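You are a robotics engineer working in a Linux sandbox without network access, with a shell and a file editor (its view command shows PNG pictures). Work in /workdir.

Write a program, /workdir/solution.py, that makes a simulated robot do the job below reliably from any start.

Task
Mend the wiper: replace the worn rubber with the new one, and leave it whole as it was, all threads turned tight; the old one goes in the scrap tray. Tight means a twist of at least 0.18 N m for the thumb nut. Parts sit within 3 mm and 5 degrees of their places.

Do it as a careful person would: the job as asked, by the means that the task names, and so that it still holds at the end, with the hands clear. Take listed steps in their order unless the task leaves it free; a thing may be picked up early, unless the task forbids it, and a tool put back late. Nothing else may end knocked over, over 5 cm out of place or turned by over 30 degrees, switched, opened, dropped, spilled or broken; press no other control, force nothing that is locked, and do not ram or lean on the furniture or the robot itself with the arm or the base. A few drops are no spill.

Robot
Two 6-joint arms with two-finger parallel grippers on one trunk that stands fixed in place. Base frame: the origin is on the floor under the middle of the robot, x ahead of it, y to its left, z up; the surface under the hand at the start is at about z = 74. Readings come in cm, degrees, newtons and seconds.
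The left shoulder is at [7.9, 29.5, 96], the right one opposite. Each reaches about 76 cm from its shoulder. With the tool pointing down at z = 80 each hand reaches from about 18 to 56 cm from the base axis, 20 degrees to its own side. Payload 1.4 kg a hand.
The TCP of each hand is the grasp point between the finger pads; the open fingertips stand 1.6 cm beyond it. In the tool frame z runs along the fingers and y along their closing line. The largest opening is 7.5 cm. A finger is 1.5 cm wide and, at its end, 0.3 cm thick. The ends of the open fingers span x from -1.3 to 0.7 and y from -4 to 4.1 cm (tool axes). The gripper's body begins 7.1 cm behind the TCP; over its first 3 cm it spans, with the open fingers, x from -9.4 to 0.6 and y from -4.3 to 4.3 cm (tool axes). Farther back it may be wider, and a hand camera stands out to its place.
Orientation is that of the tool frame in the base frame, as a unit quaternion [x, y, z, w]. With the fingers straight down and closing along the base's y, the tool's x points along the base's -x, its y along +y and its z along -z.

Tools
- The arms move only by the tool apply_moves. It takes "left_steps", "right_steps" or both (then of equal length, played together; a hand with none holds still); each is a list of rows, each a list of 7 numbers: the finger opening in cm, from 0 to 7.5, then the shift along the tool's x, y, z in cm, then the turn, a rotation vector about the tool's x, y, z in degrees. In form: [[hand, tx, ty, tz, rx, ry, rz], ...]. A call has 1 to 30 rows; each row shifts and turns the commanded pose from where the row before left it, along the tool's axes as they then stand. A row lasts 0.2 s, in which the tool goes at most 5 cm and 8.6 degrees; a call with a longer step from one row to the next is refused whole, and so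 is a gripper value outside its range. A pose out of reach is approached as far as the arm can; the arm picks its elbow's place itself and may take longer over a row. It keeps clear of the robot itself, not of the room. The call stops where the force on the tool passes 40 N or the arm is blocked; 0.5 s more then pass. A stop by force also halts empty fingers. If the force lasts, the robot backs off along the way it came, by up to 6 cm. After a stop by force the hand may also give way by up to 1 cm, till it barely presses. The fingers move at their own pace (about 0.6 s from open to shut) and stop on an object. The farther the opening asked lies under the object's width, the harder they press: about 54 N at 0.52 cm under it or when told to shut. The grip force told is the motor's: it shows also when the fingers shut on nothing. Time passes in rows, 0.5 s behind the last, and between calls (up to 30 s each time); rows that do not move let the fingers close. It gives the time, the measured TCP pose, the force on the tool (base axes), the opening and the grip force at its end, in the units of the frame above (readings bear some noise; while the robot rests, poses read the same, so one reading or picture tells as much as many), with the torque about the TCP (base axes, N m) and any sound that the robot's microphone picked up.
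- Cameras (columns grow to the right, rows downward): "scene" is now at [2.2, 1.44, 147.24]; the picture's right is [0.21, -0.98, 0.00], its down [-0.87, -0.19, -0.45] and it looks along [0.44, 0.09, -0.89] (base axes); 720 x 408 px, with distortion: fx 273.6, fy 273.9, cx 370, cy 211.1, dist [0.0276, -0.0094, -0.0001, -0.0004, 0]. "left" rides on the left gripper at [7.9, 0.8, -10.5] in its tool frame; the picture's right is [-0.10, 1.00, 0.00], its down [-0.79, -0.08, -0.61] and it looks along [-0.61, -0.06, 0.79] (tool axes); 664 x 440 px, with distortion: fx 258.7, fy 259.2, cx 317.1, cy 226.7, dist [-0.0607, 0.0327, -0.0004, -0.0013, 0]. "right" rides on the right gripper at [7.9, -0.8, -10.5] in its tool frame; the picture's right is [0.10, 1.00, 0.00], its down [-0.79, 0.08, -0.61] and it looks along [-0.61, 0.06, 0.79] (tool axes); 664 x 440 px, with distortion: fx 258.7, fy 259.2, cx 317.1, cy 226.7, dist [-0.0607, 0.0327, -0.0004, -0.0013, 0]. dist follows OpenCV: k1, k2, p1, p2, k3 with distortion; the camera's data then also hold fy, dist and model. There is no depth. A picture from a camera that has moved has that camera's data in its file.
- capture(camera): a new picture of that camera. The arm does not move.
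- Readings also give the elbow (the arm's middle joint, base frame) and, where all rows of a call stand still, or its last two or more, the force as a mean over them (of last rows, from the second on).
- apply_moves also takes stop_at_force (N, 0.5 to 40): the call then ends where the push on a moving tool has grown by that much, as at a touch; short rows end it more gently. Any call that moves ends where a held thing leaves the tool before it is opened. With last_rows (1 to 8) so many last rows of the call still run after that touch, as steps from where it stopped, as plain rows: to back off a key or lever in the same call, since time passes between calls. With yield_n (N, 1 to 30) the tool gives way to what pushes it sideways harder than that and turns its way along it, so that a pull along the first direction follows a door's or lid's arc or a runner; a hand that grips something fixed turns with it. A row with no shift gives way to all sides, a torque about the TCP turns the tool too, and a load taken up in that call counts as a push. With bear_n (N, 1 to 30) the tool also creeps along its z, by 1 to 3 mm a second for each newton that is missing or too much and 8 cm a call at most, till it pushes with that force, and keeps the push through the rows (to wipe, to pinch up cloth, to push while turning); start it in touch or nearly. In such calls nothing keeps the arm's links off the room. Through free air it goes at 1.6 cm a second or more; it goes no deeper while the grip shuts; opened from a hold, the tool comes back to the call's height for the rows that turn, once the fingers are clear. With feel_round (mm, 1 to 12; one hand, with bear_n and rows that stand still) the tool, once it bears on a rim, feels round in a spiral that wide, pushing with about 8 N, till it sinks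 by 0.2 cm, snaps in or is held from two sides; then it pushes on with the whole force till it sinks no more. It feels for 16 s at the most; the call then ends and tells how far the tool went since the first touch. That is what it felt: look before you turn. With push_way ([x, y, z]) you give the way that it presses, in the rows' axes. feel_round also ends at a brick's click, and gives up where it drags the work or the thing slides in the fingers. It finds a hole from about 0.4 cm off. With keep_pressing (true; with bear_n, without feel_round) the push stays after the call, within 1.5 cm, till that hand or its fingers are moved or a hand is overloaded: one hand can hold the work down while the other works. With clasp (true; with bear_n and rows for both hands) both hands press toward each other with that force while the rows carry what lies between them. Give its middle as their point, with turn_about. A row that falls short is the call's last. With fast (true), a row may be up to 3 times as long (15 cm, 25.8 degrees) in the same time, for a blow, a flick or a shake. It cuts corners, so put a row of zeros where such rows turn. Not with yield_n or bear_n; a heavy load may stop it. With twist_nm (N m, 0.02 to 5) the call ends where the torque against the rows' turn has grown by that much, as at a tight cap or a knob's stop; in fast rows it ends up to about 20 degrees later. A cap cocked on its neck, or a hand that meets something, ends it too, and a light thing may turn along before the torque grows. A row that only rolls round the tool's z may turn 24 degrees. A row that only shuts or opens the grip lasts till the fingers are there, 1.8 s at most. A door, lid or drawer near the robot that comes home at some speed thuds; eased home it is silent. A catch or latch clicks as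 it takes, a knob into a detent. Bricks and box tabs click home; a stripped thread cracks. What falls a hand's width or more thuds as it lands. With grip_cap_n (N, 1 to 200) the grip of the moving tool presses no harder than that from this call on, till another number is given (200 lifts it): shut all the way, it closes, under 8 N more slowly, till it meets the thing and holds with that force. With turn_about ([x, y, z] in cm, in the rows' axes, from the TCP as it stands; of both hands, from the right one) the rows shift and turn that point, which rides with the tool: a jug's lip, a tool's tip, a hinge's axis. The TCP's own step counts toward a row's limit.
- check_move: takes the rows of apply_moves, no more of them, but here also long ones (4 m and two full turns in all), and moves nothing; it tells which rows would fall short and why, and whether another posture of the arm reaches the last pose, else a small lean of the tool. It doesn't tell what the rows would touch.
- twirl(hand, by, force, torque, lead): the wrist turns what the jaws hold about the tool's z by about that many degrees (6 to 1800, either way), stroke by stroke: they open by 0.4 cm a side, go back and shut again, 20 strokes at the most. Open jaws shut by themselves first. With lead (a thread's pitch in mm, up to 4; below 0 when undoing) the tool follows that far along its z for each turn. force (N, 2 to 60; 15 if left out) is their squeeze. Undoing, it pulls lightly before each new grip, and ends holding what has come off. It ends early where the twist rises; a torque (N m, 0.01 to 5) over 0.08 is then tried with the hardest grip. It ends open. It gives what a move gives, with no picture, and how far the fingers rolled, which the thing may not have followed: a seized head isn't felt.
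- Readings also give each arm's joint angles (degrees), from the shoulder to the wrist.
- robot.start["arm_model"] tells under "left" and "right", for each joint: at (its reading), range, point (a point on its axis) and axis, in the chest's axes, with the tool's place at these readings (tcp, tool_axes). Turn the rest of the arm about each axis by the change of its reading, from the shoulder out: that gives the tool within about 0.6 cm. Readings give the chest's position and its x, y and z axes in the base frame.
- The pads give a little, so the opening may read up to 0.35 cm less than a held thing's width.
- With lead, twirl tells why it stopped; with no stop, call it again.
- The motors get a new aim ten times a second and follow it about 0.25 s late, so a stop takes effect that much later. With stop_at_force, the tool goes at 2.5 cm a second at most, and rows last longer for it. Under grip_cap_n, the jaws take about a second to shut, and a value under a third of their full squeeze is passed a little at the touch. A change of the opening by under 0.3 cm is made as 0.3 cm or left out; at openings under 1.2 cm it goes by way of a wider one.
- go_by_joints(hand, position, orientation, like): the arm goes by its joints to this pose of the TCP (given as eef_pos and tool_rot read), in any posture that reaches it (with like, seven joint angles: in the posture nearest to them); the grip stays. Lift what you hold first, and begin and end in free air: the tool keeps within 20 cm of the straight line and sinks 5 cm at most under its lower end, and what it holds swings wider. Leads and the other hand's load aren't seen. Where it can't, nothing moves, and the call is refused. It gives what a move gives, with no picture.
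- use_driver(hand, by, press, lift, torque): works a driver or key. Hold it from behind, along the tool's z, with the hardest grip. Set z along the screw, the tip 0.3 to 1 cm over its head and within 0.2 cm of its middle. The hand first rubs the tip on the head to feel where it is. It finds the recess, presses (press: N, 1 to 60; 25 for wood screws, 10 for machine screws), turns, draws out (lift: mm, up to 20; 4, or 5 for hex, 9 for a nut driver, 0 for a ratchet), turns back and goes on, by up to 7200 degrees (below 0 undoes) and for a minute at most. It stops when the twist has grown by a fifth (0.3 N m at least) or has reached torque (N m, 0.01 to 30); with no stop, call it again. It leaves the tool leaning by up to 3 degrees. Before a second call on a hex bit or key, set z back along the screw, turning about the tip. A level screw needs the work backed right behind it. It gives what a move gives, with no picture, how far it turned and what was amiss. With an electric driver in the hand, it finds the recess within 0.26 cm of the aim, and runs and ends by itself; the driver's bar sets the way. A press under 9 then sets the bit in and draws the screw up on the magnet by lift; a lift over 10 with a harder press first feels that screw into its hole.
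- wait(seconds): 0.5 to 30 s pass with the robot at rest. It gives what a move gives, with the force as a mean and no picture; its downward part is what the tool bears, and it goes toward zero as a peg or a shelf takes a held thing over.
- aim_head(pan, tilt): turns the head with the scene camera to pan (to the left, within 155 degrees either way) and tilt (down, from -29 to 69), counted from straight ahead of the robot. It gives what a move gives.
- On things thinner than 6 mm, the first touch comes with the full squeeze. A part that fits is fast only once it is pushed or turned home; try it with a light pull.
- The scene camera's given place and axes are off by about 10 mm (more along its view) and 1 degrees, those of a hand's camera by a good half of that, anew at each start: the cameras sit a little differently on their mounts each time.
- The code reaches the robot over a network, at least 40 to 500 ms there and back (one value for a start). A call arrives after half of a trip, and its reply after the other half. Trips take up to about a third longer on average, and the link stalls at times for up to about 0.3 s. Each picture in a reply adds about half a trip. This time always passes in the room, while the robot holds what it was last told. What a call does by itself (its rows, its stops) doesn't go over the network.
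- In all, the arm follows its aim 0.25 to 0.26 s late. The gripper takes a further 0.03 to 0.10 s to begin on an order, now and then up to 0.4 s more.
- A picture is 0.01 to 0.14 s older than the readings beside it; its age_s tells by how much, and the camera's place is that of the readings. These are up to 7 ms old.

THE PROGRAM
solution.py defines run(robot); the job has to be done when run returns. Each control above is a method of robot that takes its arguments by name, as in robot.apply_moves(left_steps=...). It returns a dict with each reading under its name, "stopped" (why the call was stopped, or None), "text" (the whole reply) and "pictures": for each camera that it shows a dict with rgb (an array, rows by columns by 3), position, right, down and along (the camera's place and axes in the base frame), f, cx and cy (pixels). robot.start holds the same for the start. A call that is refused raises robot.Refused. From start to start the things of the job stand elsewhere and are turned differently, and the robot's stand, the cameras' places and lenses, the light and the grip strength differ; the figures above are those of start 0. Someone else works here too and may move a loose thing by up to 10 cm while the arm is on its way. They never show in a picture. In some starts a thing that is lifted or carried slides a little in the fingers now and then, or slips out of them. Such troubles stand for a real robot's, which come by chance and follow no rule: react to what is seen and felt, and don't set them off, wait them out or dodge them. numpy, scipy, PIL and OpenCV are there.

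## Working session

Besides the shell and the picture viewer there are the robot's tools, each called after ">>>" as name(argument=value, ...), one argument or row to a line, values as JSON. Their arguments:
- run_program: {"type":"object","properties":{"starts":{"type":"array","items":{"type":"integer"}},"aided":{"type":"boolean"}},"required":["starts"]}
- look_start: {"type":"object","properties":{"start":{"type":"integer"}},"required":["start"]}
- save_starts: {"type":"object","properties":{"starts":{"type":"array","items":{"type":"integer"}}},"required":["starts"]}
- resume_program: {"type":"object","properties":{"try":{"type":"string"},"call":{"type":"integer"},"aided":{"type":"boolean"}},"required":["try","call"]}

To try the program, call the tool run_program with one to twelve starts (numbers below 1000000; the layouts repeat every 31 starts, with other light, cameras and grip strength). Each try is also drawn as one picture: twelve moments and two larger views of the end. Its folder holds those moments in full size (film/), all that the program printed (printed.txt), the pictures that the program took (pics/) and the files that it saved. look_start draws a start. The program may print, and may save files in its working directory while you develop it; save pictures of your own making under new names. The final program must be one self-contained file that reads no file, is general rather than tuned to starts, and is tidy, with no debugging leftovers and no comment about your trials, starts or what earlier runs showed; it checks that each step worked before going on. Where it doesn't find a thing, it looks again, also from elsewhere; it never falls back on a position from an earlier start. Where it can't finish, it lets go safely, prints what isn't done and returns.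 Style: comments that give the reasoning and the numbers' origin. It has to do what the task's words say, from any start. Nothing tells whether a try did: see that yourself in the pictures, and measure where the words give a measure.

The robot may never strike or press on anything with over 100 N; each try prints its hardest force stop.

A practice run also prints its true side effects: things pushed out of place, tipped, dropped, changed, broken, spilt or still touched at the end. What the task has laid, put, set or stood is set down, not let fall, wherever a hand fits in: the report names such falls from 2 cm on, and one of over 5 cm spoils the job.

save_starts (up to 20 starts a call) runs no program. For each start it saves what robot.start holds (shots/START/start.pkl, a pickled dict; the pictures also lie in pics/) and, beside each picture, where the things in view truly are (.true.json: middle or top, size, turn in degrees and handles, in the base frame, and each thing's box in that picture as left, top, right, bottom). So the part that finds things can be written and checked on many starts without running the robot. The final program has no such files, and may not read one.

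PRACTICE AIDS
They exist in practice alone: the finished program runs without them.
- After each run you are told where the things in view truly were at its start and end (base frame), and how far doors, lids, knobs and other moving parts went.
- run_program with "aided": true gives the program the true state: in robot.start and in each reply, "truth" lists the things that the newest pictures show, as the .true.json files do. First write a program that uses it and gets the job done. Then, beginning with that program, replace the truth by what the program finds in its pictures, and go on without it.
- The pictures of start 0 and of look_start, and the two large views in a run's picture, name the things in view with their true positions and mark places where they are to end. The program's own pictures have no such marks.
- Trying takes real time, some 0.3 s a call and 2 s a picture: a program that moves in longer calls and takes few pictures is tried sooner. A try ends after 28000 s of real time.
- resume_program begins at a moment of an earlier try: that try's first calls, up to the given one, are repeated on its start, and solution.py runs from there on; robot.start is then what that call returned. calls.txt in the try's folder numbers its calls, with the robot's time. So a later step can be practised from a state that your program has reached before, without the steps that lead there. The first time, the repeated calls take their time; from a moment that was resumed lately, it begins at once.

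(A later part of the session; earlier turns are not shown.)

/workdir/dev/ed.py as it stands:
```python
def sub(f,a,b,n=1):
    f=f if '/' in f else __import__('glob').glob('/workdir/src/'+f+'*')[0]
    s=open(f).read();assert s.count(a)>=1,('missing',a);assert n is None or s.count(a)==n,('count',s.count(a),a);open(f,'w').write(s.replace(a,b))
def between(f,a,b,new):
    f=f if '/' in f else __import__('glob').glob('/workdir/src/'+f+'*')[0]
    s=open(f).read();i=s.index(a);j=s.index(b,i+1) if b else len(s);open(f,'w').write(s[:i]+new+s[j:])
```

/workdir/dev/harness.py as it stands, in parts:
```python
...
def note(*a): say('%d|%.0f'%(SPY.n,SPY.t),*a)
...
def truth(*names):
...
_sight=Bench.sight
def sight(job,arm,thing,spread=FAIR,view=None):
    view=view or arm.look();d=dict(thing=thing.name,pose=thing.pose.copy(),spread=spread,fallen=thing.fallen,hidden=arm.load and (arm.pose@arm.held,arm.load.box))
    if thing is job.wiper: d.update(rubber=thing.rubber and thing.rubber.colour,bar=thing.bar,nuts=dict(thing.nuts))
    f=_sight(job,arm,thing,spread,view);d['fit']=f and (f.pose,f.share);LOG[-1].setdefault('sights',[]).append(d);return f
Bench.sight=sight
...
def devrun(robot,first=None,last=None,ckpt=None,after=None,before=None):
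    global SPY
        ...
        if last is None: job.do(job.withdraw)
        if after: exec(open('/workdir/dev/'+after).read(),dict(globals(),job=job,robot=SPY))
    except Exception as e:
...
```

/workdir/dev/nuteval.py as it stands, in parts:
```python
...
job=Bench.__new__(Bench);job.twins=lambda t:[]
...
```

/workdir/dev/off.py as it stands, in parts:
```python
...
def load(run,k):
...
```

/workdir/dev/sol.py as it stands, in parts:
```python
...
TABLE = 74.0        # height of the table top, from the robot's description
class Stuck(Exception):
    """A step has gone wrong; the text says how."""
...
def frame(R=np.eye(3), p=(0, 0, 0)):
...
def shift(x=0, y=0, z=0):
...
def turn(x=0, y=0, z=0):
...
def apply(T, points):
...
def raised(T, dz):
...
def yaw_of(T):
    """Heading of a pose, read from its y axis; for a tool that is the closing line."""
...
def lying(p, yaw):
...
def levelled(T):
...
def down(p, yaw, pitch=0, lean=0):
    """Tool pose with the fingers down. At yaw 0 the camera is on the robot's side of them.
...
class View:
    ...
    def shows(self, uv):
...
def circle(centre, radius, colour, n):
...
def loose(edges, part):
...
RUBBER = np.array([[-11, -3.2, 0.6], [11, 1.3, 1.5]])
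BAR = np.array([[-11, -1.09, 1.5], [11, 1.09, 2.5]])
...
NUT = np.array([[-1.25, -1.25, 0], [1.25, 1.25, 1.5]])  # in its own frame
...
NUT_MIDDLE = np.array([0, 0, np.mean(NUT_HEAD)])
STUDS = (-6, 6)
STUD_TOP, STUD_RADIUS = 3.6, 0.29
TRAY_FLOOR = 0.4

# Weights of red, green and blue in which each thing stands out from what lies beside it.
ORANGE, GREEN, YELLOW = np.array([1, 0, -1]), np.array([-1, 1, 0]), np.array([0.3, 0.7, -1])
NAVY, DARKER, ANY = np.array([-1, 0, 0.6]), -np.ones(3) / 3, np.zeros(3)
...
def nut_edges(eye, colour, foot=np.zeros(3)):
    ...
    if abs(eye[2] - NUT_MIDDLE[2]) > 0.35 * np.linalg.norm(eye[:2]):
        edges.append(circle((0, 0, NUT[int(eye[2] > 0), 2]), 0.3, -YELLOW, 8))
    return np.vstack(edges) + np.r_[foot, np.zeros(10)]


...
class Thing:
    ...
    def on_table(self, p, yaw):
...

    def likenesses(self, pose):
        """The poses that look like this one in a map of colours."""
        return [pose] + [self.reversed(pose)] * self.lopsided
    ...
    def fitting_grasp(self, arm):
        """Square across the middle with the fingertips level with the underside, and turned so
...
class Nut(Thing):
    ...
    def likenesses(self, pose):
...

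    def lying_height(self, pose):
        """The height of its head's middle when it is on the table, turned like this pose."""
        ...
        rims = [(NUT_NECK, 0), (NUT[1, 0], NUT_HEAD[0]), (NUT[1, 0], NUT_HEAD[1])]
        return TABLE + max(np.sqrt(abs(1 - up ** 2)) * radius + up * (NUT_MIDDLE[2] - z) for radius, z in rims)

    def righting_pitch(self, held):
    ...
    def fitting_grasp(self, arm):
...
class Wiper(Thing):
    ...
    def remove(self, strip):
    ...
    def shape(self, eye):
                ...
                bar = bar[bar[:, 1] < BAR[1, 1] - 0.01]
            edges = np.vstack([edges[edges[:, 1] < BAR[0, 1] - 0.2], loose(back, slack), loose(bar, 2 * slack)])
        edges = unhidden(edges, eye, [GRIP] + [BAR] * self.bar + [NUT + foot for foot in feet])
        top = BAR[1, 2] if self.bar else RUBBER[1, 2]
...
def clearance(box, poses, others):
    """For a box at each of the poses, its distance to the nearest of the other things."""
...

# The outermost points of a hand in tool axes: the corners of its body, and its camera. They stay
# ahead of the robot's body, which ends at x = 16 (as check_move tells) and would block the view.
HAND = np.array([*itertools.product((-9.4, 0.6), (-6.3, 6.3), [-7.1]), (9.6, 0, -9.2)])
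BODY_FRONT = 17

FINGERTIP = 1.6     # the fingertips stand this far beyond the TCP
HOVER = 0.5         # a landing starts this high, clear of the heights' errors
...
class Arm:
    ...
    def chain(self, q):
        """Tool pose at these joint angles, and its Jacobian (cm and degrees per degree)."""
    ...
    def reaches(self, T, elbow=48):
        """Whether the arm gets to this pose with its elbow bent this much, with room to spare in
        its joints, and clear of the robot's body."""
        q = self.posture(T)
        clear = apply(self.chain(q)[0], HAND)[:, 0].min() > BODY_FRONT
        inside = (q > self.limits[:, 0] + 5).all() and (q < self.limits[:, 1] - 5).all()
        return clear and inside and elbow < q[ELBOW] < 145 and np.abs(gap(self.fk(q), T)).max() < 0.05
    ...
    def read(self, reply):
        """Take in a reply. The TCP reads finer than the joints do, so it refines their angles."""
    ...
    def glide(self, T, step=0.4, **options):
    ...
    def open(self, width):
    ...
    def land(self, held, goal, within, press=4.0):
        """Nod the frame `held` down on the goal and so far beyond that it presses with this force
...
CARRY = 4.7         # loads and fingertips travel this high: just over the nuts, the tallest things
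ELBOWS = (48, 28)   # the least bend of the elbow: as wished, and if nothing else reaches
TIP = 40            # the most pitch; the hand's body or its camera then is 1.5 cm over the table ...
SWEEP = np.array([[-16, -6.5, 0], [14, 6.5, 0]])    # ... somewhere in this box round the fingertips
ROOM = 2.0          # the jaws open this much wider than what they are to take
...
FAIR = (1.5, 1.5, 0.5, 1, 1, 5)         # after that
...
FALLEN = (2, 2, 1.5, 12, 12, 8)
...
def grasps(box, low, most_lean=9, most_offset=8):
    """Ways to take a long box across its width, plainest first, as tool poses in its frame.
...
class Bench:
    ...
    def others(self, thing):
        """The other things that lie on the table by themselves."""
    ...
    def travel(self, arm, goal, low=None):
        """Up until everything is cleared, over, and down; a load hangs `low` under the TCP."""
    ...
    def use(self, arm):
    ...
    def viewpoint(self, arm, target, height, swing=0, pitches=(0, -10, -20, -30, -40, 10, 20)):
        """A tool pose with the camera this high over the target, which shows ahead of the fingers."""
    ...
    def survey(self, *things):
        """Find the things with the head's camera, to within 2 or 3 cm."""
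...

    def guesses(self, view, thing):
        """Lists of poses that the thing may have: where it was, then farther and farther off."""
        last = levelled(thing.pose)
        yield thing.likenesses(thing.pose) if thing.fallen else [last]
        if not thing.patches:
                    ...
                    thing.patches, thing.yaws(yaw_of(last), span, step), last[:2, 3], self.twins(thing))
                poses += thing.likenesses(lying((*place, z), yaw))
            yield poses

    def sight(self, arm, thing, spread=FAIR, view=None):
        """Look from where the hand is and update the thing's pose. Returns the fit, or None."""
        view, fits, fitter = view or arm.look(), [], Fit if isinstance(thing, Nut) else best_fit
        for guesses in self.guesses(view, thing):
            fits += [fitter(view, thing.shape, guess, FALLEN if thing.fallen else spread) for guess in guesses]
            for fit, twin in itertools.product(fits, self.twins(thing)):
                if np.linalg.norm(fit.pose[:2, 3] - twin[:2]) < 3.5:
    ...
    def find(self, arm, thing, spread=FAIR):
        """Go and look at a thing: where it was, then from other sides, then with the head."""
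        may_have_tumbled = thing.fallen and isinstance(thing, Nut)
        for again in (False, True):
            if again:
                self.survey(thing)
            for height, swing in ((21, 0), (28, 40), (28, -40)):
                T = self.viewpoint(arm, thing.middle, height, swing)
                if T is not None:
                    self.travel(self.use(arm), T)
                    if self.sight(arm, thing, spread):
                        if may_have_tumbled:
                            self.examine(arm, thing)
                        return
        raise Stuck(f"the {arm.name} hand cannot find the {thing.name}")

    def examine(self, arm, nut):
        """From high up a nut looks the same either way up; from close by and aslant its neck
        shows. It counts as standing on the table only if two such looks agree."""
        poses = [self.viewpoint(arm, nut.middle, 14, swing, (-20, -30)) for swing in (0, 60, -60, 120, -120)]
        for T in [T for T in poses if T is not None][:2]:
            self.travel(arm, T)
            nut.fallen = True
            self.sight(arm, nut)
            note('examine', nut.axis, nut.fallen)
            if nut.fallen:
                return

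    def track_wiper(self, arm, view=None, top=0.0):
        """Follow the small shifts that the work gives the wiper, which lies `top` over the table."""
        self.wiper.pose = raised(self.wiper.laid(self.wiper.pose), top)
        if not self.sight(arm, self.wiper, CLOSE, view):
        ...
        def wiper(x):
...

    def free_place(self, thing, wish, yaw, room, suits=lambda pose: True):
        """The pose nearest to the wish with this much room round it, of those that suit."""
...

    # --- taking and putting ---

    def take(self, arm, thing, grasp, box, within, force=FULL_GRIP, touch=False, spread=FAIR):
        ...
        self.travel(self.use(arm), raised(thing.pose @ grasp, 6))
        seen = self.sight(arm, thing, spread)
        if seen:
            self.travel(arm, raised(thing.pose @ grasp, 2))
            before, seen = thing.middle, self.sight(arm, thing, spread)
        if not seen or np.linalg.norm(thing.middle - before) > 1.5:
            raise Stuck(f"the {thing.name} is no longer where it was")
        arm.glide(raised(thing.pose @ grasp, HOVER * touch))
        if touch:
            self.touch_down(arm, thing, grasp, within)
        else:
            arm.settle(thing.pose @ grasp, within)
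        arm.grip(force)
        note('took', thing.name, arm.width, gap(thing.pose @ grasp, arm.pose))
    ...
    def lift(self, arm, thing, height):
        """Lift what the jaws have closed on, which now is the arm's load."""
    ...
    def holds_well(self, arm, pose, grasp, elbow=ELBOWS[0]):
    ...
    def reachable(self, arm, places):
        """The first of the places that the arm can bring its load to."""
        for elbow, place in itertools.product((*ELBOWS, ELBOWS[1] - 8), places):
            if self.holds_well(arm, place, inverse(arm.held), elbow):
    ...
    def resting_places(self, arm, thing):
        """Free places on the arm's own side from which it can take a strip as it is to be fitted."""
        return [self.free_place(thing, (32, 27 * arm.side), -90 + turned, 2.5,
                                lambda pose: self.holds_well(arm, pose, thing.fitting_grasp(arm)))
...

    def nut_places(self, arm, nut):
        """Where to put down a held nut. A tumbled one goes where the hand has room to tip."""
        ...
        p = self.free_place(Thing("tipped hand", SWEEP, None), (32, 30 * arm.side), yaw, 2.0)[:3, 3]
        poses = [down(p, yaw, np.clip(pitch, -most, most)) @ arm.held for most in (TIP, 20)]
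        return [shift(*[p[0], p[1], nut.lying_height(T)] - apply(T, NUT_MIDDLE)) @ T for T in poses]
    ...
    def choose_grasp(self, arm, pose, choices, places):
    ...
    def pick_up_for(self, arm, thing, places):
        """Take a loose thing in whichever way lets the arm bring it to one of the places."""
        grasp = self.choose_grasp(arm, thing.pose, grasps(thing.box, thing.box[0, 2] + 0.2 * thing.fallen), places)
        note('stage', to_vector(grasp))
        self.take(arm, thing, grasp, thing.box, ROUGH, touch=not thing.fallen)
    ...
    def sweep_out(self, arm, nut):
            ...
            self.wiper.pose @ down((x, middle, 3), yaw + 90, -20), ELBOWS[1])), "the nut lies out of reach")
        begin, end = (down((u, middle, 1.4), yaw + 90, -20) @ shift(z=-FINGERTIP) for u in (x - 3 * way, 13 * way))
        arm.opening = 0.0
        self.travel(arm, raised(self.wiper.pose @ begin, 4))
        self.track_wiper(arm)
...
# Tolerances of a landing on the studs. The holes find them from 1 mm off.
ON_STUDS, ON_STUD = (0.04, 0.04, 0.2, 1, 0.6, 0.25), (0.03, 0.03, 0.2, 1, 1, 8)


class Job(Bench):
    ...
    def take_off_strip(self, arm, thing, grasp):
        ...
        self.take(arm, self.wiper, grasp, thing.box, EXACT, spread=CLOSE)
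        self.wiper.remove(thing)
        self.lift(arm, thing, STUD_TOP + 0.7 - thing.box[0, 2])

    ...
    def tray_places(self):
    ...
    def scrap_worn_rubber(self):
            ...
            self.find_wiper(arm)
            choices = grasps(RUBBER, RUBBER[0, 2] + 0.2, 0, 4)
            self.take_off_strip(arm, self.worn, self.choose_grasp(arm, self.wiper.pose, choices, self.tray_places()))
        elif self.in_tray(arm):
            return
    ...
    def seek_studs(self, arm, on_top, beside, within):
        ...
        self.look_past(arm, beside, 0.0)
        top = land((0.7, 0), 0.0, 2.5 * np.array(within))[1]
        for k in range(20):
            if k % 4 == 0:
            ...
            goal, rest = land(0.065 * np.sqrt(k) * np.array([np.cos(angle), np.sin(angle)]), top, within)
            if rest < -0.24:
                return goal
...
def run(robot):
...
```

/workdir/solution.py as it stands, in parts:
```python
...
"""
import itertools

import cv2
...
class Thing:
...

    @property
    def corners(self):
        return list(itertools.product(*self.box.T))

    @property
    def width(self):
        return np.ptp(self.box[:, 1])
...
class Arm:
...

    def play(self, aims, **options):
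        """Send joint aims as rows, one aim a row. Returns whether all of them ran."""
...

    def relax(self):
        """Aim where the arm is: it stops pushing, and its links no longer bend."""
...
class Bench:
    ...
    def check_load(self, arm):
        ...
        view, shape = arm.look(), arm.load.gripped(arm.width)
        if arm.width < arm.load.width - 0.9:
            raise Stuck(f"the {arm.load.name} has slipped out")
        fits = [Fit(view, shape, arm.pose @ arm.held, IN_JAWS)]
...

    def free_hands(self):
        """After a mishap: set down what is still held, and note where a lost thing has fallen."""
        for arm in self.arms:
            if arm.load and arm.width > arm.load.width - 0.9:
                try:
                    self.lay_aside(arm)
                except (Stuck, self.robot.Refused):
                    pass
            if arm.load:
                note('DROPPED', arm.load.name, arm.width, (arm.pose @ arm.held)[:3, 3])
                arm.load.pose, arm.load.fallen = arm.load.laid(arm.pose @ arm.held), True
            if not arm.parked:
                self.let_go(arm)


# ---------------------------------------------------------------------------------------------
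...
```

View /tmp/m.png

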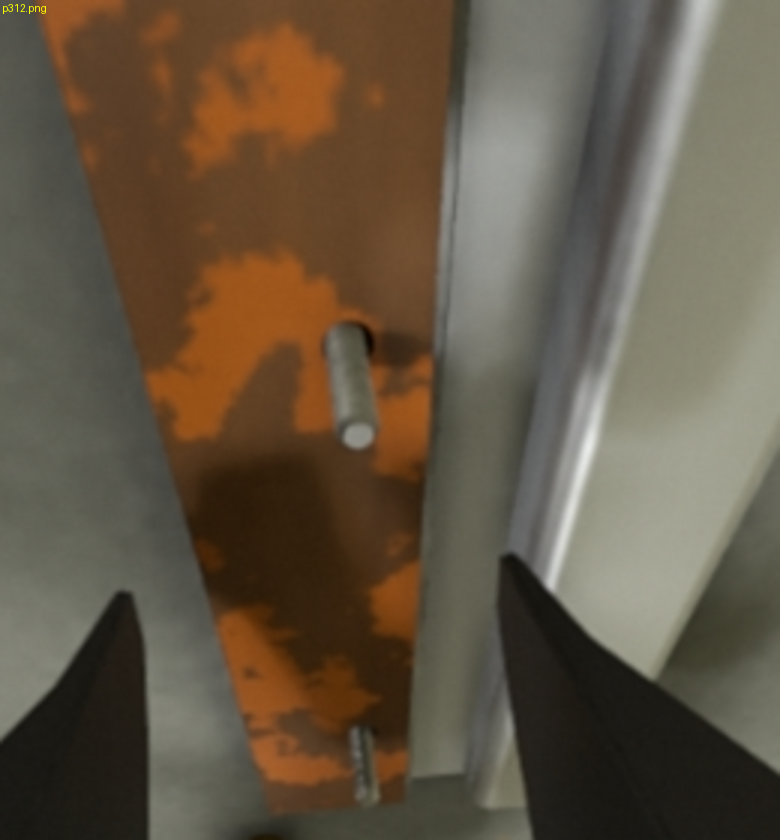

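```bash
cd /workdir; for r in runs/055_* runs/062_*; do echo $(sed -n '/== 5/,/== 6/p' $r/notes.txt | grep -m1 'took wiper' | cut -d' ' -f4-) '|' $(grep seated $r/notes.txt | cut -d' ' -f3-) '|' $(grep 'peck \[0.7 0. \]' $r/notes.txt | awk '{print $6}'); done; sed -n '/== 9/,/== 11/p' runs/062_start27/notes.txt | grep -E 'peck|TROUBLE|==' | head -40; cat dev/nuteval.py
```

```text
2.15 [-0.01 0.04 -0.07 -0.09 0.4 0.21] | [ 0. 0.22 0.06 -0.02 -0.35 0.1 ] [-0.08 -0.17 -0.02 -0.24 0.1 -0.1 ] | 0.12 0.11 -0.06
2.12 [-0.02 -0.08 0.07 -0.27 0.29 0.12] | [-0.04 -0. 0.18 -0.3 -0.09 -0.05] [-0. -0.07 0.01 0.02 0.04 -0.04] | 0.06 0.17 0.01 -0.03
2.14 [ 0.05 -0. 0.09 -0.07 0.51 0.17] | [-0.01 0.04 0.13 -0.2 0.06 0.01] [ 0.01 -0.06 -0.06 0.1 0.06 0.14] | -0.05 0.06 -0.06 -0.09
2.15 [-0.03 0. 0.08 -0.11 0.4 0.01] | [-0.05 0. 0.15 -0.08 0.01 0.12] [ 0.04 -0.08 -0.08 -0.09 -0.13 0.05] | 0.10 0.06 -0.05 -0.09
2.13 [ 0.01 0.03 0.02 -0. 0.37 0.11] | [-0.05 0.07 0.17 -0.12 0.14 0.04] [ 0.08 -0.1 -0.08 0.19 -0.09 -0.06] | 0.05 0.04 -0.00 -0.04
2.15 [ 0.02 -0.04 0.08 -0.31 0.14 0.35] | [ 0.07 0.04 0.19 -0.21 -0.09 0.09] [-0.06 -0.12 -0.06 0.11 0.22 -0.16] | 0.09 0.10 -0.08
2.11 [-0.02 0.02 0.02 0.13 0.26 0.01] | [-0.07 0.01 0.12 -0.34 0.02 0.08] [ 0.07 -0.08 -0.08 0.15 -0.2 0.06] | 0.04 0.12 -0.01 -0.08
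2.15 [-0.01 0.04 0.02 0.02 0.11 -0.01] | [-0.01 0.08 0.16 -0.18 0.12 -0.1 ] [ 0.05 -0.09 -0.05 0.09 0.13 -0.02] | -0.01 0.01 -0.03 -0.01
2.12 [ 0.05 -0. 0.04 -0.09 -0.02 -0.08] | [ 0.05 0.05 0.12 -0.1 -0.18 -0. ] [ 0.02 -0.09 -0.07 0.05 -0.17 -0.16] | 0.07 0.04 -0.03 -0.07
2.14 [-0.04 -0.13 0.06 0.14 0.11 0.1 ] | [ 0.06 0.01 0.16 -0.29 -0.15 0.03] [-0.03 -0.12 -0.05 0.14 0.18 -0.02] | 0.07 0.04 -0.02 -0.02
2.15 [-0.06 -0.05 -0.03 0.06 0.39 -0.12] | [-0.01 0.02 0.13 -0.13 -0.13 0.1 ] [ 0.04 -0.16 0.04 -0.02 -0.04 -0.12] | 0.05 0.10 -0.00 -0.07
| |
| |
2.11 [ 0.13 -0.12 0.44 -0.62 0.04 0.08] | [-0.01 0.03 0.08 -0.12 -0.32 -0.04] [ 0.01 -0.12 0.05 -0.1 -0.05 0. ] | 0.05 0.16 -0.06 -0.09
2.13 [-0.06 0.11 -0.02 -0.22 -0.03 -0.01] | [ 0. 0.2 0.18 0.26 -0.15 0.18] [ 0.05 -0.13 0.05 -0.08 0.07 0. ] | 0.01 0.10 -0.07 -0.11
2.15 [-0.03 -0. 0.06 -0.27 0.18 0.15] | [ 0.04 0.01 0.16 -0.18 -0.03 -0.04] [ 0. -0.14 -0.02 0.04 -0.06 -0.02] | 0.05 0.09 -0.08 -0.05
2.14 [0.1 0.05 0.1 0.03 0.46 0.16] | [ 0.05 0.08 0.22 -0.2 0.1 0.04] [-0.01 -0.07 -0.04 -0.06 -0.01 -0.18] | 0.01 0.15 -0.09 -0.03
2.14 [ 0.01 0.01 -0.06 -0.09 0.06 0.12] | [ 0.14 0.23 0.17 0.01 -0.21 0.14] [-0.01 -0.17 -0.12 -0.08 0.31 -0.04] | 0.04 0.08 -0.09 -0.03
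2.15 [ 0.01 -0.03 0.1 -0.23 0.26 0.13] | [ 0.11 0.16 0.1 0.01 -0.34 0.02] [-0.03 -0.08 -0. -0.03 -0.11 -0.16] | 0.03 0.05 -0.16 -0.02
2.13 [-0.04 0.02 0. 0.52 0.15 0.07] | [ 0.09 0.07 0.14 -0.03 0.03 0.06] [ 0.03 -0.11 -0.02 0.03 -0.11 -0.06] | 0.10 0.15 -0.10 -0.54 -0.10
2.13 [-0.01 0.03 0.11 -0.17 0.22 0.02] | [ 0.01 0.13 0.13 0.05 -0.43 -0.09] [ 0.05 -0.16 -0.04 0.08 -0.03 -0.25] | 0.05 0.03 -0.04 -0.07
2.14 [ 0.07 0.09 -0.1 0.02 0.22 0.39] | [ 0.1 0.06 0.14 -0.09 -0.21 -0.19] [ 0.01 -0.14 0. -0.24 0.04 -0.11] | -0.01 0.09 -0.06 -0.02
2.13 [ 0.02 -0.01 0.01 -0.14 0.2 0.23] | |
2.15 [-0.08 -0.14 0.07 0.03 -0.14 -0.01] | |
390|660 == 9 screw on the right nut
413|692 TROUBLE Stuck('the right hand is stopped or has lost the thumb nut') play:887 < ease:917 < follow:943 < glide:946 < travel:1115 < carry:1352 < look_past:1810 < seek_studs:1835 < start_nut:1871 < fit_nut:1883 < <lambda>:1523
454|747 peck [0.7 0. ] -0.10 3 [ 0.08  0.07 -0.1   1.07  0.32  0.4 ]
464|759 peck [0. 0.] -0.44 4 [ 0.1   0.07 -0.44  1.35  0.02  2.69]
542|911 == 10 screw on the left nut
573|955 peck [0.7 0. ] -0.54 4 [-0.02  0.38 -0.54  2.09  0.73  3.97]
582|967 peck [0. 0.] 0.41 3 [-0.01 -0.22  0.41  0.15 -0.    2.33]
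585|971 peck [-0.05  0.04] 0.37 2 [-0.01 -0.25  0.37  0.31  0.03  2.47]
597|988 peck [ 0.01 -0.09] 0.38 11 [-0.05 -0.29  0.38  0.77  0.49  1.37]
609|1004 peck [0.07 0.09] 0.38 11 [-0.05 -0.24  0.38  0.98 -0.04  3.5 ]
625|1026 peck [-0.13 -0.02] 0.39 9 [-0.08 -0.27  0.39  0.37  0.26  1.29]
637|1042 peck [ 0.12 -0.08] 0.43 11 [-0.09 -0.23  0.43  0.69  0.71  2.2 ]
649|1058 peck [-0.04  0.15] 0.40 11 [-0.18 -0.2   0.4   0.75  0.12  3.46]
661|1074 peck [-0.08 -0.15] 0.39 11 [-0.1  -0.22  0.39  0.72 -0.2  -0.61]
676|1095 peck [0.17 0.06] 0.39 8 [ 0.   -0.27  0.39  0.28  0.47  3.39]
688|1111 peck [-0.18  0.07] 0.40 11 [-0.14 -0.24  0.4   0.3  -0.05  0.51]
691|1116 peck [ 0.09 -0.19] 0.39 2 [-0.05 -0.24  0.39  0.7  -0.02 -0.78]
703|1132 peck [0.06 0.21] 0.39 11 [-0.08 -0.26  0.39  1.58 -0.57  6.96]
721|1154 peck [-0.2  -0.11] 0.38 11 [-0.12 -0.21  0.38  0.41  0.2   1.78]
733|1171 peck [ 0.23 -0.05] 0.37 11 [-0.   -0.25  0.37  0.39  0.61  3.6 ]
740|1180 peck [-0.14  0.2 ] 0.36 6 [-0.05 -0.22  0.36  0.28 -0.36  2.88]
752|1196 peck [-0.03 -0.25] -0.08 11 [-0.03 -0.14 -0.08  0.93  0.12 -1.11]
770|1221 peck [0.2  0.17] 0.39 11 [ 0.04 -0.29  0.39  0.26  0.35  4.3 ]
782|1238 peck [-0.27  0.01] 0.39 10 [-0.15 -0.22  0.39  0.24 -0.24  4.11]
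791|1250 peck [ 0.2  -0.19] 0.39 8 [-0.02 -0.25  0.39  0.66  0.09  4.96]
796|1256 TROUBLE Stuck('the left arm cannot reach that far') play:874 < trim:982 < poise:1016 < land:1021 < land:1828 < seek_studs:1841 < start_nut:1871 < fit_nut:1883 < <lambda>:1523
835|1310 peck [0.7 0. ] -0.10 3 [ 0.05  0.07 -0.1   1.05  0.2   2.96]
845|1322 peck [0. 0.] -0.45 4 [ 0.05  0.14 -0.45  1.45  0.19  3.14]
915|1464 == 11 make sure that the right nut is tight
from nutshow import *
import sol,time,multiprocessing as mp
job=Bench.__new__(Bench);job.twins=lambda t:[]
rng=np.random.default_rng(0)
S=[d for d in D if d['centre'][2]<75.5 and (d['tilt']>0 or d['fallen'] or rng.random()<0.1)]
for d in S:
    d['g']=shift(*rng.normal(size=3)*[.5,.5,0])@lying((*d['guess'][:2,3],74),0)
    e=d['camera'][:3,3]-apply(d['guess'],NUT_MIDDLE);d['sl']=np.degrees(np.arctan2(np.linalg.norm(e[:2]),e[2]));d['d']=np.linalg.norm(e)
def one(i):
    d=S[i];v=View(d['pic'],d['camera']);v.usable&=~hand_outline(v,d['mount'],d['width'])
    nut=sol.Nut();nut.pose=d['g'];nut.fallen=True;f=job.sight(None,nut,FAIR,v)
    return np.degrees(np.arccos(np.clip(nut.axis[2],-1,1))),f.share if f else 0,f.pose if f else None
def evaluate(name,show=False):
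    t=time.time()
    with mp.Pool(2) as p: R=p.map(one,range(len(S)))
    out=[];bad=[]
    for tilt in(0,42,90,180):
        for lo,hi in((0,32),(32,90)):
            I=[i for i,d in enumerate(S) if d['tilt']==tilt and lo<=d['sl']<hi]
            b=[i for i in I if R[i][1] and abs(R[i][0]-tilt)>20];m=[i for i in I if not R[i][1]];bad+=b+m
            out.append('%d%s %d+%d/%d(%.2f)'%(tilt,'s' if lo else 't',len(b),len(m),len(I),np.median([R[i][1] for i in I] or [0])))
    print(name,*out,'%.0fs'%(time.time()-t),sep=' | ')
    if show and bad:
        ims=[]
        for i in bad:
            im=crop(S[i])[0];dr=ImageDraw.Draw(im);dr.text((1,12),'-> %.0f %.2f'%R[i][:2],fill=(255,255,255))
            if R[i][2] is not None:
                d=S[i];v=View(d['pic'],d['camera']);c=v.pixels(np.eye(4),apply(d['guess'],NUT_MIDDLE)).astype(int)
                for u in v.pixels(R[i][2],sol.Nut().shape((inverse(R[i][2])@v.camera)[:3,3])[:,:3]):
                    u=(u+.5-c+28)*3;dr.ellipse((u[0]-1,u[1]-1,u[0]+1,u[1]+1),fill=(0,255,255))
            ims.append(im)
        sheet(ims,10)
    return R
if __name__=='__main__': evaluate('now',True)
```

```bash
cd /workdir/dev; cat > /tmp/e1.py <<'E'
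import sys; sys.path.insert(0,'/workdir/dev')
from ed import *
# 1 nut attitude
sub('p2',"edges.append(circle((0, 0, NUT[int(eye[2] > 0), 2]), 0.3, -YELLOW, 8))","edges.append(circle((0, 0, NUT[int(eye[2] > 0), 2]), 0.3, DARKER, 12))")
sub('p2','''    def likenesses(self, pose):
        """The poses that look like this one in a map of colours."""''','''    def likenesses(self, pose, any_way_up):
        """The poses that look like this one in a map of colours."""''')
between('p2','''    def likenesses(self, pose):
        ways =''','''    def lying_height''','''    def likenesses(self, pose, any_way_up):
        x, y, z = self.axis
        ways = [np.degrees([np.arctan2(y, x), np.arctan2(np.hypot(x, y), z)]) * self.tumbled]
        if any_way_up:
            ways = [(0, 0), (0, 180), *itertools.product(range(0, 360, 45), (45, 90, 135))]
        return [pose @ lying(NUT_MIDDLE, yaw) @ turn(y=tilt) @ shift(*-NUT_MIDDLE) for yaw, tilt in ways]

    def seen_at(self, pose, eye):
        """Its size tells how far off it is only to a centimetre. Unless it is well over the
        table, it is about where the line of sight meets the height at which it would lie there;
        the flatter that line, the less this tells."""
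        middle, level = apply(pose, NUT_MIDDLE), levelled(self.pose)
        self.axis = pose[:3, 2] @ level[:3, :3]
        self.fallen = self.fallen or self.tumbled
        height, ray = self.lying_height(level), (middle - eye) / np.linalg.norm(middle - eye)
        if self.fallen and middle[2] < height + 0.7:
            middle += ray * (height - middle[2]) * ray[2] / max(ray[2] ** 2, 0.5)
            self.fallen = self.tumbled
        self.pose = frame(level[:3, :3], middle - NUT_MIDDLE)

''')
sub('p4','''    def guesses(self, view, thing):''','''    def guesses(self, view, thing, any_way_up):''')
sub('p4','''yield thing.likenesses(thing.pose) if thing.fallen else [last]''','''yield thing.likenesses(thing.pose, any_way_up) if thing.fallen else [last]''')
sub('p4','''thing.likenesses(lying((*place, z), yaw))''','''thing.likenesses(lying((*place, z), yaw), any_way_up)''')
sub('p4','''def sight(self, arm, thing, spread=FAIR, view=None):''','''def sight(self, arm, thing, spread=FAIR, view=None, any_way_up=False):''')
sub('p4','''        for guesses in self.guesses(view, thing):
            fits += [fitter(view, thing.shape, guess, FALLEN if thing.fallen else spread) for guess in guesses]
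''','''        spread = FALLEN if thing.fallen else spread
        for guesses in self.guesses(view, thing, any_way_up):
            fits += [fitter(view, thing.shape, guess, spread) for guess in guesses]
''')
between('p4','''        may_have_tumbled = thing.fallen''','''    def track_wiper''','''        for again in (False, True):
            may_have_tumbled = isinstance(thing, Nut) and (thing.fallen or again)
            if again:
                self.survey(thing)
                thing.fallen = thing.fallen or may_have_tumbled
            for height, swing in ((21, 0), (28, 40), (28, -40)):
                T = self.viewpoint(arm, thing.middle, height, swing)
                if T is not None:
                    self.travel(self.use(arm), T)
                    if self.sight(arm, thing, spread, any_way_up=may_have_tumbled):
                        if may_have_tumbled:
                            self.examine(arm, thing)
                        return
        raise Stuck(f"the {arm.name} hand cannot find the {thing.name}")

    def examine(self, arm, nut):
        """From high up a nut looks the same either way up; from close by and aslant its neck
        shows. It counts as standing on the table only if two such looks agree."""
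        poses = [self.viewpoint(arm, nut.middle, 14, swing, (-20, -30)) for swing in (0, 60, -60, 120, -120)]
        for T in [T for T in poses if T is not None][:2]:
            self.travel(arm, T)
            nut.fallen = True
            seen = self.sight(arm, nut, any_way_up=True)
            note('examine', nut.axis, nut.fallen)
            if seen and nut.fallen:
                return

''')
# 2 hand points
between('p3','# The outermost points of a hand','BODY_FRONT =','''# The outermost points of a hand in tool axes: the corners of its body, the heel of its fingers
# and its camera. They stay over the table, and ahead of the robot's body, which ends at x = 16
# (as check_move tells) and would block the view.
HAND = np.array([*itertools.product((-9.4, 0.6), (-6.3, 6.3), [-7.1]), (-8, 0, -4), (9.6, 0, -9.2)])
''')
sub('p3','''        its joints, and clear of the robot's body."""''','''        its joints, and clear of the table and of the robot's body."""''')
sub('p3','''        clear = apply(self.chain(q)[0], HAND)[:, 0].min() > BODY_FRONT
''','''        clear = apply(self.chain(q)[0], HAND)[:, 0].min() > BODY_FRONT and \\
            apply(T, HAND)[:, 2].min() > TABLE + 0.2
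''')
sub('p4','for most in (TIP, 20)]','for most in (TIP, 35, 30, 20)]')
sub('p4','''TIP = 40            # the most pitch; the hand's body or its camera then is 1.5 cm over the table ...''','''TIP = 40            # the most pitch; the hand's heel or its camera then nearly meets the table ...''')
# 3 take
between('p4','''        seen = self.sight(arm, thing, spread)
        if seen:''','''        arm.glide(raised(thing.pose @ grasp, HOVER * touch))''','''        before, seen = thing.middle, self.sight(arm, thing, spread)
        if seen and np.linalg.norm(thing.middle - before) > 1.5:
            seen = arm.reaches(raised(thing.pose @ grasp, 1), LEAST_ELBOW)
        if seen:
            self.travel(arm, raised(thing.pose @ grasp, 2))
            before, seen = thing.middle, self.sight(arm, thing, spread)
        if not seen or np.linalg.norm(thing.middle - before) > 1.5:
            raise Stuck(f"the {thing.name} is no longer where it was")
''')
sub('p4','''ELBOWS = (48, 28)   # the least bend of the elbow: as wished, and if nothing else reaches
''','''ELBOWS = (48, 28)   # the least bend of the elbow: as wished, and if nothing else reaches
LEAST_ELBOW = 20    # ... and if a thing turns out to lie a little farther off than planned
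''')
sub('p4','(*ELBOWS, ELBOWS[1] - 8)','(*ELBOWS, LEAST_ELBOW)')
# 4 places
between('p4','''    def free_place(''','''    # --- taking and putting''','''    def free_places(self, thing, wish, yaw, room):
        """Poses that leave a thing clear of the others, those first that are near the wish and
        have this much room round them."""
        places = list(itertools.product(np.arange(22, 47), wish[1] + np.arange(-18, 19)))
        poses = [thing.on_table(p, yaw) for p in places]
        free = np.minimum(clearance(thing.box, poses, self.others(thing)),
                          [apply(pose, thing.corners)[:, 0].min() - self.table_edge for pose in poses])
        cost = np.linalg.norm(np.array(places) - wish, axis=1) + 10 * np.maximum(0, room - free)
        return [poses[k] for k in np.argsort(cost) if free[k] > 0.5]

    def free_place(self, thing, wish, yaw, room, suits=lambda pose: True):
        for pose in filter(suits, self.free_places(thing, wish, yaw, room)):
            return pose
        raise Stuck(f"there is no room for the {thing.name}")

''')
between('p4','''        return [self.free_place(thing, (32, 27 * arm.side)''','''    def nut_places''','''        grasp, places = thing.fitting_grasp(arm), []
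        for turned in (0, 30 * arm.side, -30 * arm.side):
            poses = self.free_places(thing, (32, 27 * arm.side), -90 + turned, 2.5)
            places += itertools.islice((pose for pose in poses if self.holds_well(arm, pose, grasp)), 1)
        return places

''')
# 5 jam
sub('p5','''        self.wiper.remove(thing)
        self.lift(arm, thing, STUD_TOP''','''        if arm.width > thing.width + 0.02:      # on the ridge the jaws read 4.55 to 4.6, on rubber 4.2
            raise Stuck("a finger has caught the handle too")
        self.wiper.remove(thing)
        self.lift(arm, thing, STUD_TOP''')
sub('p5','''            choices = grasps(RUBBER, RUBBER[0, 2] + 0.2, 0, 4)
            self.take_off_strip(arm, self.worn, self.choose_grasp(arm, self.wiper.pose, choices, self.tray_places()))
''','''            choices = grasps(RUBBER, RIDGE + 0.12 + 0.05 * self.mishaps, 0, 4)
            grasp = self.choose_grasp(arm, self.wiper.pose, choices, self.tray_places())
            self.take_off_strip(arm, self.worn, grasp)
''')
sub('p2','''STUD_TOP, STUD_RADIUS = 3.6, 0.29
''','''STUD_TOP, STUD_RADIUS = 3.6, 0.29
RIDGE = 0.85        # top of the handle's ridge, which runs along the rubber's back
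''')
# 6 top
sub('p5','''        top = land((0.7, 0), 0.0, 2.5 * np.array(within))[1]
''','''        top = land((0.55, 0), 0.0, 2.5 * np.array(within))[1]
        if top < SUNK:
            raise Stuck(f"the {arm.load.name} has slid off the studs' tips")
''')
sub('p5','''            if rest < -0.24:''','''            if rest < SUNK:''')
sub('p5','''ON_STUDS, ON_STUD = (0.04, 0.04, 0.2, 1, 0.6, 0.25), (0.03, 0.03, 0.2, 1, 1, 8)
''','''ON_STUDS, ON_STUD = (0.04, 0.04, 0.2, 1, 0.6, 0.25), (0.03, 0.03, 0.2, 1, 1, 8)
SUNK = -0.24        # a landing ends within 0.17 cm of the tips' height, or 0.4 cm lower in the holes
''')
sub('p2','''            edges = np.vstack([edges[edges[:, 1] < BAR[0, 1] - 0.2], loose(back, slack), loose(bar, 2 * slack)])
''','''            lip = edges[edges[:, 1] < BAR[0, 1] - 0.2]
            edges = np.vstack([lip, loose(back, slack), loose(bar, 2 * slack)])
''')
sub('p2','''        return TABLE + max(np.sqrt(abs(1 - up ** 2)) * radius + up * (NUT_MIDDLE[2] - z) for radius, z in rims)
''','''        return TABLE + max(np.sqrt(abs(1 - up ** 2)) * r + up * (NUT_MIDDLE[2] - z) for r, z in rims)
''')
sub('p4','''        grasp = self.choose_grasp(arm, thing.pose, grasps(thing.box, thing.box[0, 2] + 0.2 * thing.fallen), places)
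''','''        choices = grasps(thing.box, thing.box[0, 2] + 0.2 * thing.fallen)
        grasp = self.choose_grasp(arm, thing.pose, choices, places)
''')
sub('p4','''        begin, end = (down((u, middle, 1.4), yaw + 90, -20) @ shift(z=-FINGERTIP) for u in (x - 3 * way, 13 * way))
''','''        begin, end = (down((u, middle, 1.4), yaw + 90, -20) @ shift(z=-FINGERTIP)
                      for u in (x - 3 * way, 13 * way))
''')
sub('/workdir/dev/harness.py','def sight(job,arm,thing,spread=FAIR,view=None):','def sight(job,arm,thing,spread=FAIR,view=None,any_way_up=False):')
sub('/workdir/dev/harness.py','f=_sight(job,arm,thing,spread,view);','f=_sight(job,arm,thing,spread,view,any_way_up);')
sub('/workdir/dev/nuteval.py','f=job.sight(None,nut,FAIR,v)','f=job.sight(None,nut,FAIR,v,True)')
E
python3 /tmp/e1.py
cat > build.py <<'E'
import glob,sys,re
src=''.join(open(f).read() for f in sorted(glob.glob('/workdir/src/p*.py')))
open('/workdir/dev/sol.py','w').write(src)
plain=''.join(l for l in src.splitlines(True) if not l.strip().startswith(('note(','truth(')) and '#DEV' not in l)
open('/workdir/dev/plain.py','w').write(plain)
if len(sys.argv)>1:
    if sys.argv[1]=='final': open('/workdir/solution.py','w').write(plain)
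    else: open('/workdir/solution.py','w').write(src+"\n\nimport sys; sys.path.insert(0,'/workdir/dev')\n"+open('/workdir/dev/harness.py').read()+"\n\ndef run(robot):\n    devrun(robot,"+sys.argv[1]+")\n")
E
python3 build.py final; python3 lint.py /workdir/solution.py; wc /workdir/solution.py; cat ../runs/062_start30/notes.txt | grep -A12 '== 5' | cut -c1-220
```

```text
undefined set()
no attr set()
unused ['run']
long []
 1929 11622 92832 /workdir/solution.py
232|473 == 5 take off the clamp bar
234|476 sight wiper [-0.04 -0.14 -0.05  0.01 -0.04  0.17] 0.96 106
236|479 sight wiper [ 0.04  0.15  0.07 -0.07  0.04 -0.2 ] 0.92 94
238|481 sight wiper [-0.01  0.13  0.04  0.05 -0.01 -0.26] 0.90 84
243|490 took wiper 2.13 [ 0.02 -0.01  0.01 -0.14  0.2   0.23]
245|492 load clamp bar [ 0.02  0.02  0.04 -0.09  0.18  0.16] 0.95 52
245|492 TROUBLE Stuck('there is no room for the clamp bar') free_place:1280 < resting_places:1377 < lay_aside:1393 < keep_aside:1742 < take_off_bar:1768
245|492 DROPPED clamp bar 2.13 [30.76  8.22 76.44]
250|500 sight clamp bar [ 0.24 -0.12  1.55 -0.51  3.15 -0.46] 0.74 52
   T; wiper [35.1, 7.3, 75.8] y-92 t0; clamp [32.1, 7.3, 76.0] y-93 t0
252|504 sight clamp bar [-0.02 -0.01  0.06  0.09 -1.49  0.52] 0.76 58
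252|504 TROUBLE Stuck('there is no room for the clamp bar') free_place:1280 < resting_places:1377 < pick_up:1480 < keep_aside:1747 < take_off_bar:1768
255|508 sight clamp bar [-0.01 -0.02  0.01  0.19  0.47  0.01] 0.76 56
```

```bash
cd /workdir/dev; cat off.py | head -40; cat > /tmp/rp.py <<'E'
import sys; sys.path.insert(0,'/workdir/dev')
from off import *
import sol,glob,time
class U(pickle.Unpickler):
    def persistent_load(s,i): return None if i=='spy' else getattr(sol,i)
    def find_class(s,m,n): return getattr(sol,n) if hasattr(sol,n) and not m.startswith('numpy') else super().find_class(m,n)
for r in sorted(glob.glob('/workdir/runs/062_*')):
    try: n,job=U(open(r+'/ck_5.pkl','rb')).load()
    except Exception as e: print(r,e);continue
    t=time.time();P=job.resting_places(job.left,job.bar);Q=job.resting_places(job.right,job.new)
    f=lambda p:'(%.0f %.0f y%.0f)'%(p[0,3],p[1,3],yaw_of(p))
    print(r[-8:],'%.1fs'%(time.time()-t),'bar',*map(f,P),'new',*map(f,Q),'|',*[o.name[:5]+f(o.pose) for o in job.others(None)])
E
python3 /tmp/rp.py
```

```text
from draw import *
import sol
class Unpick(pickle.Unpickler):
    def persistent_load(s,i): return None if i=='spy' else getattr(sol,i)
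def load(run,k):
    n,job=Unpick(open('/workdir/runs/%s/ck_%s.pkl'%(run,k),'rb')).load()
    for a in(job.left,job.right):
        if hasattr(a,'table'): a.rise=TABLE-a.table;del a.table
        a.hand_length=np.linalg.norm(a.home[:3,3]-a.points[3])
    return job
sol.note=lambda *a:None
sol.truth=lambda *a:None
/workdir/runs/062_start10 [Errno 2] No such file or directory: '/workdir/runs/062_start10/ck_5.pkl'
_start13 0.8s bar (32 31 y-90) (30 26 y-60) (31 29 y-120) new (36 -27 y-90) (31 -27 y-120) (35 -28 y-60) | wiper(34 -2 y-92) scrap(50 25 y-18) board(53 -26 y-180) new r(55 -23 y-174) thumb(28 17 y-158) thumb(28 -17 y-164)
_start18 0.3s bar (34 27 y-90) (32 27 y-60) (32 31 y-120) new (36 -27 y-90) (34 -27 y-120) (37 -29 y-60) | wiper(32 1 y-93) scrap(62 26 y-6) board(62 -29 y-174) new r(60 -24 y150) thumb(28 17 y-146) thumb(28 -17 y-167)
_start19 0.4s bar (34 27 y-90) (32 27 y-60) (31 30 y-120) new (35 -26 y-90) (32 -27 y-120) (36 -29 y-60) | wiper(32 1 y-93) scrap(52 25 y-18) board(54 -25 y-6) new r(48 -22 y-174) thumb(28 17 y-145) thumb(28 -17 y-170)
_start21 0.3s bar (34 27 y-90) (32 27 y-60) (31 30 y-120) new (36 -27 y-90) (33 -30 y-120) (35 -30 y-60) | wiper(33 0 y-90) scrap(53 32 y-180) board(54 -21 y-174) new r(46 -17 y-6) thumb(28 17 y-147) thumb(28 -17 y31)
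_start24 0.4s bar (34 27 y-90) (32 27 y-60) (31 31 y-120) new (35 -27 y-90) (30 -28 y-120) (36 -30 y-60) | wiper(32 2 y-90) scrap(51 35 y-12) board(52 -18 y-180) new r(49 -17 y78) thumb(28 19 y-135) thumb(28 -17 y-177)
_start26 0.4s bar (34 27 y-90) (32 27 y-60) (35 30 y-120) new (35 -31 y-90) (31 -33 y-120) (36 -30 y-60) | wiper(33 -0 y-89) scrap(53 25 y-174) board(53 -23 y-168) new r(54 -26 y-66) thumb(28 17 y-31) thumb(28 -18 y-161)
_start27 0.4s bar (34 27 y-90) (32 27 y-60) (31 31 y-120) new (35 -27 y-90) (32 -27 y-120) (39 -28 y-60) | wiper(32 1 y-91) scrap(55 25 y-180) board(56 -22 y-6) new r(47 -15 y30) thumb(28 17 y-139) thumb(28 -17 y-170)
_start28 0.4s bar (34 27 y-90) (31 28 y-60) (31 31 y-120) new (32 -32 y-90) (32 -27 y-120) (32 -30 y-60) | wiper(30 -0 y-88) scrap(53 19 y-6) board(51 -31 y-30) new r(50 -27 y42) thumb(28 17 y-132) thumb(28 -17 y-164)
_start29 0.3s bar (34 27 y-90) (33 27 y-60) (38 29 y-120) new (35 -31 y-90) (35 -27 y-120) (37 -30 y-60) | wiper(33 0 y-88) scrap(64 31 y-174) board(64 -20 y-180) new r(61 -20 y-48) thumb(29 17 y-142) thumb(29 -17 y-165)
_start30 0.5s bar (34 33 y-90) (32 32 y-60) (46 19 y-120) new (32 -32 y-90) (30 -31 y-120) (36 -30 y-60) | wiper(31 8 y-91) scrap(53 36 y-174) board(51 -15 y-12) new r(55 -14 y-54) thumb(28 24 y-114) thumb(28 -17 y167)
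2_start6 0.3s bar (33 27 y-90) (32 27 y-60) (31 31 y-120) new (35 -26 y-90) (32 -27 y-120) (34 -30 y-60) | wiper(33 1 y-90) scrap(57 13 y-174) board(56 -34 y-180) new r(47 -32 y174) thumb(28 17 y-142) thumb(28 -17 y-167)
```

```bash
cd /workdir/dev; cat > /tmp/e2.py <<'E'
import sys; sys.path.insert(0,'/workdir/dev')
from ed import *
between('p4','''    def free_hands(self):''',None,'''    def free_hands(self):
        """After a mishap: set down what is still held, and note where a lost thing has fallen."""
        for arm in self.arms:
            if arm.holds_load:
                with contextlib.suppress(Stuck, self.robot.Refused):
                    self.lay_aside(arm)
            if arm.load:
                note('DROPPED', arm.load.name, arm.width, (arm.pose @ arm.held)[:3, 3])
                thing, pose, held = arm.load, arm.pose @ arm.held, arm.holds_load
                thing.pose, thing.fallen, arm.load = thing.laid(pose), True, None
                if held:
                    arm.sink(pose[2, 3] - thing.pose[2, 3])
            if not arm.parked:
                self.let_go(arm)
''')
sub('p4','''        if arm.width < arm.load.width - 0.9:
            raise''','''        if not arm.holds_load:
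            raise''')
sub('p0','import itertools\n','import contextlib\nimport itertools\n')
sub('p3','''    def play(self, aims, **options):''','''    @property
    def holds_load(self):
        """The pads and a rubber give 0.35 cm between them; jaws much narrower than that are empty."""
        return self.load is not None and self.width > self.load.width - 0.9

    def play(self, aims, **options):''')
sub('p3','''    def relax(self):''','''    def sink(self, depth):
        """Straight down by this much, or till the push grows by more than friction accounts for."""
        poses = self.way(self.q, raised(self.pose, -depth), 0.4, 3)
        self.play([self.ik(T, self.q) for T in poses], stop_at_force=15)

    def relax(self):''')
E
python3 /tmp/e2.py; python3 build.py final; python3 lint.py /workdir/solution.py
```

```text
undefined set()
no attr set()
unused ['run']
long []
```

>>> run_program(
  starts=[1022,1029],
)

```text
start 1022: the program ran to its end; ended at 80 s after 55 calls; force stops 0; side effects: none; picture: runs/063_start1022/film.png
truly, at the start (base frame, cm): wiper handle middle [53.5, 11.3, 75.8], turned -132.0 degrees; new rubber middle [54.5, -14.7, 75.0], turned -56.0 degrees; clamp bar middle [51.3, 13.3, 76.0], turned -132.0 degrees; thumb nut middle [55.3, 17.8, 77.2], turned -132.0 degrees; thumb nut middle [47.3, 8.9, 77.2], turned -132.0 degrees; worn rubber middle [50.6, 13.9, 75.0], turned -132.0 degrees; scrap top [54.1, 35.1, 74.4], turned -84.0 degrees; scrap tray middle [54.1, 35.1, 75.1], turned -84.0 degrees; spare rubber board middle [51.8, -15.5, 74.3], turned -100.0 degrees
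truly, at the end (base frame, cm): wiper handle middle [36.5, 9.1, 75.8], turned -92.0 degrees; new rubber middle [54.5, -14.7, 75.0], turned -56.0 degrees; clamp bar middle [33.5, 9.2, 76.0], turned -92.0 degrees; thumb nut middle [33.8, 15.2, 77.2], turned -92.0 degrees; thumb nut middle [33.3, 3.2, 77.2], turned -92.0 degrees; worn rubber middle [32.6, 9.2, 75.0], turned -92.0 degrees; scrap top [54.1, 35.1, 74.4], turned -84.0 degrees; scrap tray middle [54.1, 35.1, 75.1], turned -84.0 degrees; spare rubber board middle [51.8, -15.5, 74.3], turned -100.0 degrees
Stopped, because the right arm cannot reach that far. Not done: take off the right nut; take off the left nut; take off the clamp bar; put the worn rubber in the scrap tray; fit the new rubber; fit the clamp bar; screw on the right nut; screw on the left nut; make sure that the right nut is tight; make sure that the left nut is tight; put the wiper back in its place

start 1029: the program ran to its end; ended at 1264 s after 683 calls; force stops 0; side effects: none; picture: runs/063_start1029/film.png
truly, at the start (base frame, cm): wiper handle middle [43.3, -11.6, 75.8], turned -111.0 degrees; new rubber middle [47.4, -31.6, 75.0], turned -6.0 degrees; clamp bar middle [40.5, -10.5, 76.0], turned -111.0 degrees; thumb nut middle [42.7, -5.0, 77.2], turned -111.0 degrees; thumb nut middle [38.3, -16.1, 77.2], turned -111.0 degrees; worn rubber middle [39.6, -10.2, 75.0], turned -111.0 degrees; scrap top [58.7, 14.1, 74.4], turned -84.0 degrees; spare rubber board middle [57.8, -34.9, 74.3], turned -92.0 degrees; scrap tray middle [58.7, 14.1, 75.1], turned -84.0 degrees
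truly, at the end (base frame, cm): wiper handle middle [43.4, -11.0, 75.8], turned -111.0 degrees; new rubber middle [39.7, -9.6, 75.0], turned -111.0 degrees; clamp bar middle [40.5, -10.0, 76.0], turned -111.0 degrees; thumb nut middle [42.7, -4.3, 77.2], turned -99.0 degrees; thumb nut middle [38.5, -15.6, 77.2], turned -96.0 degrees; worn rubber middle [58.9, 13.7, 74.8], turned 5.0 degrees; scrap top [58.9, 14.0, 74.4], turned -84.0 degrees; spare rubber board middle [57.8, -34.9, 74.3], turned -92.0 degrees; scrap tray middle [58.9, 14.0, 75.1], turned -84.0 degrees
The wiper is mended, and the worn rubber lies in the scrap tray.
```

```bash
cd /workdir; cp solution.py /tmp/final_063.py; python3 dev/build.py "last=3"
```

```text
(no output)
```

>>> run_program(
  starts=[1022],
  aided=true,
)

```text
start 1022: the program ran to its end; ended at 85 s after 58 calls; force stops 0; side effects: none; picture: runs/064_start1022/film.png
truly, at the start (base frame, cm): wiper handle middle [53.5, 11.3, 75.8], turned -132.0 degrees; new rubber middle [54.5, -14.7, 75.0], turned -56.0 degrees; clamp bar middle [51.3, 13.3, 76.0], turned -132.0 degrees; thumb nut middle [55.3, 17.8, 77.2], turned -132.0 degrees; thumb nut middle [47.3, 8.9, 77.2], turned -132.0 degrees; worn rubber middle [50.6, 13.9, 75.0], turned -132.0 degrees; scrap top [54.1, 35.1, 74.4], turned -84.0 degrees; scrap tray middle [54.1, 35.1, 75.1], turned -84.0 degrees; spare rubber board middle [51.8, -15.5, 74.3], turned -100.0 degrees
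truly, at the end (base frame, cm): wiper handle middle [36.7, 9.0, 75.8], turned -92.0 degrees; new rubber middle [54.5, -14.7, 75.0], turned -56.0 degrees; clamp bar middle [33.7, 9.2, 76.0], turned -92.0 degrees; thumb nut middle [33.9, 15.2, 77.2], turned -92.0 degrees; thumb nut middle [33.4, 3.2, 77.2], turned -92.0 degrees; worn rubber middle [32.7, 9.2, 75.0], turned -92.0 degrees; scrap top [54.1, 35.1, 74.4], turned -84.0 degrees; scrap tray middle [54.1, 35.1, 75.1], turned -84.0 degrees; spare rubber board middle [51.8, -15.5, 74.3], turned -100.0 degrees
GAVE UP 3 the right arm cannot reach that far
```

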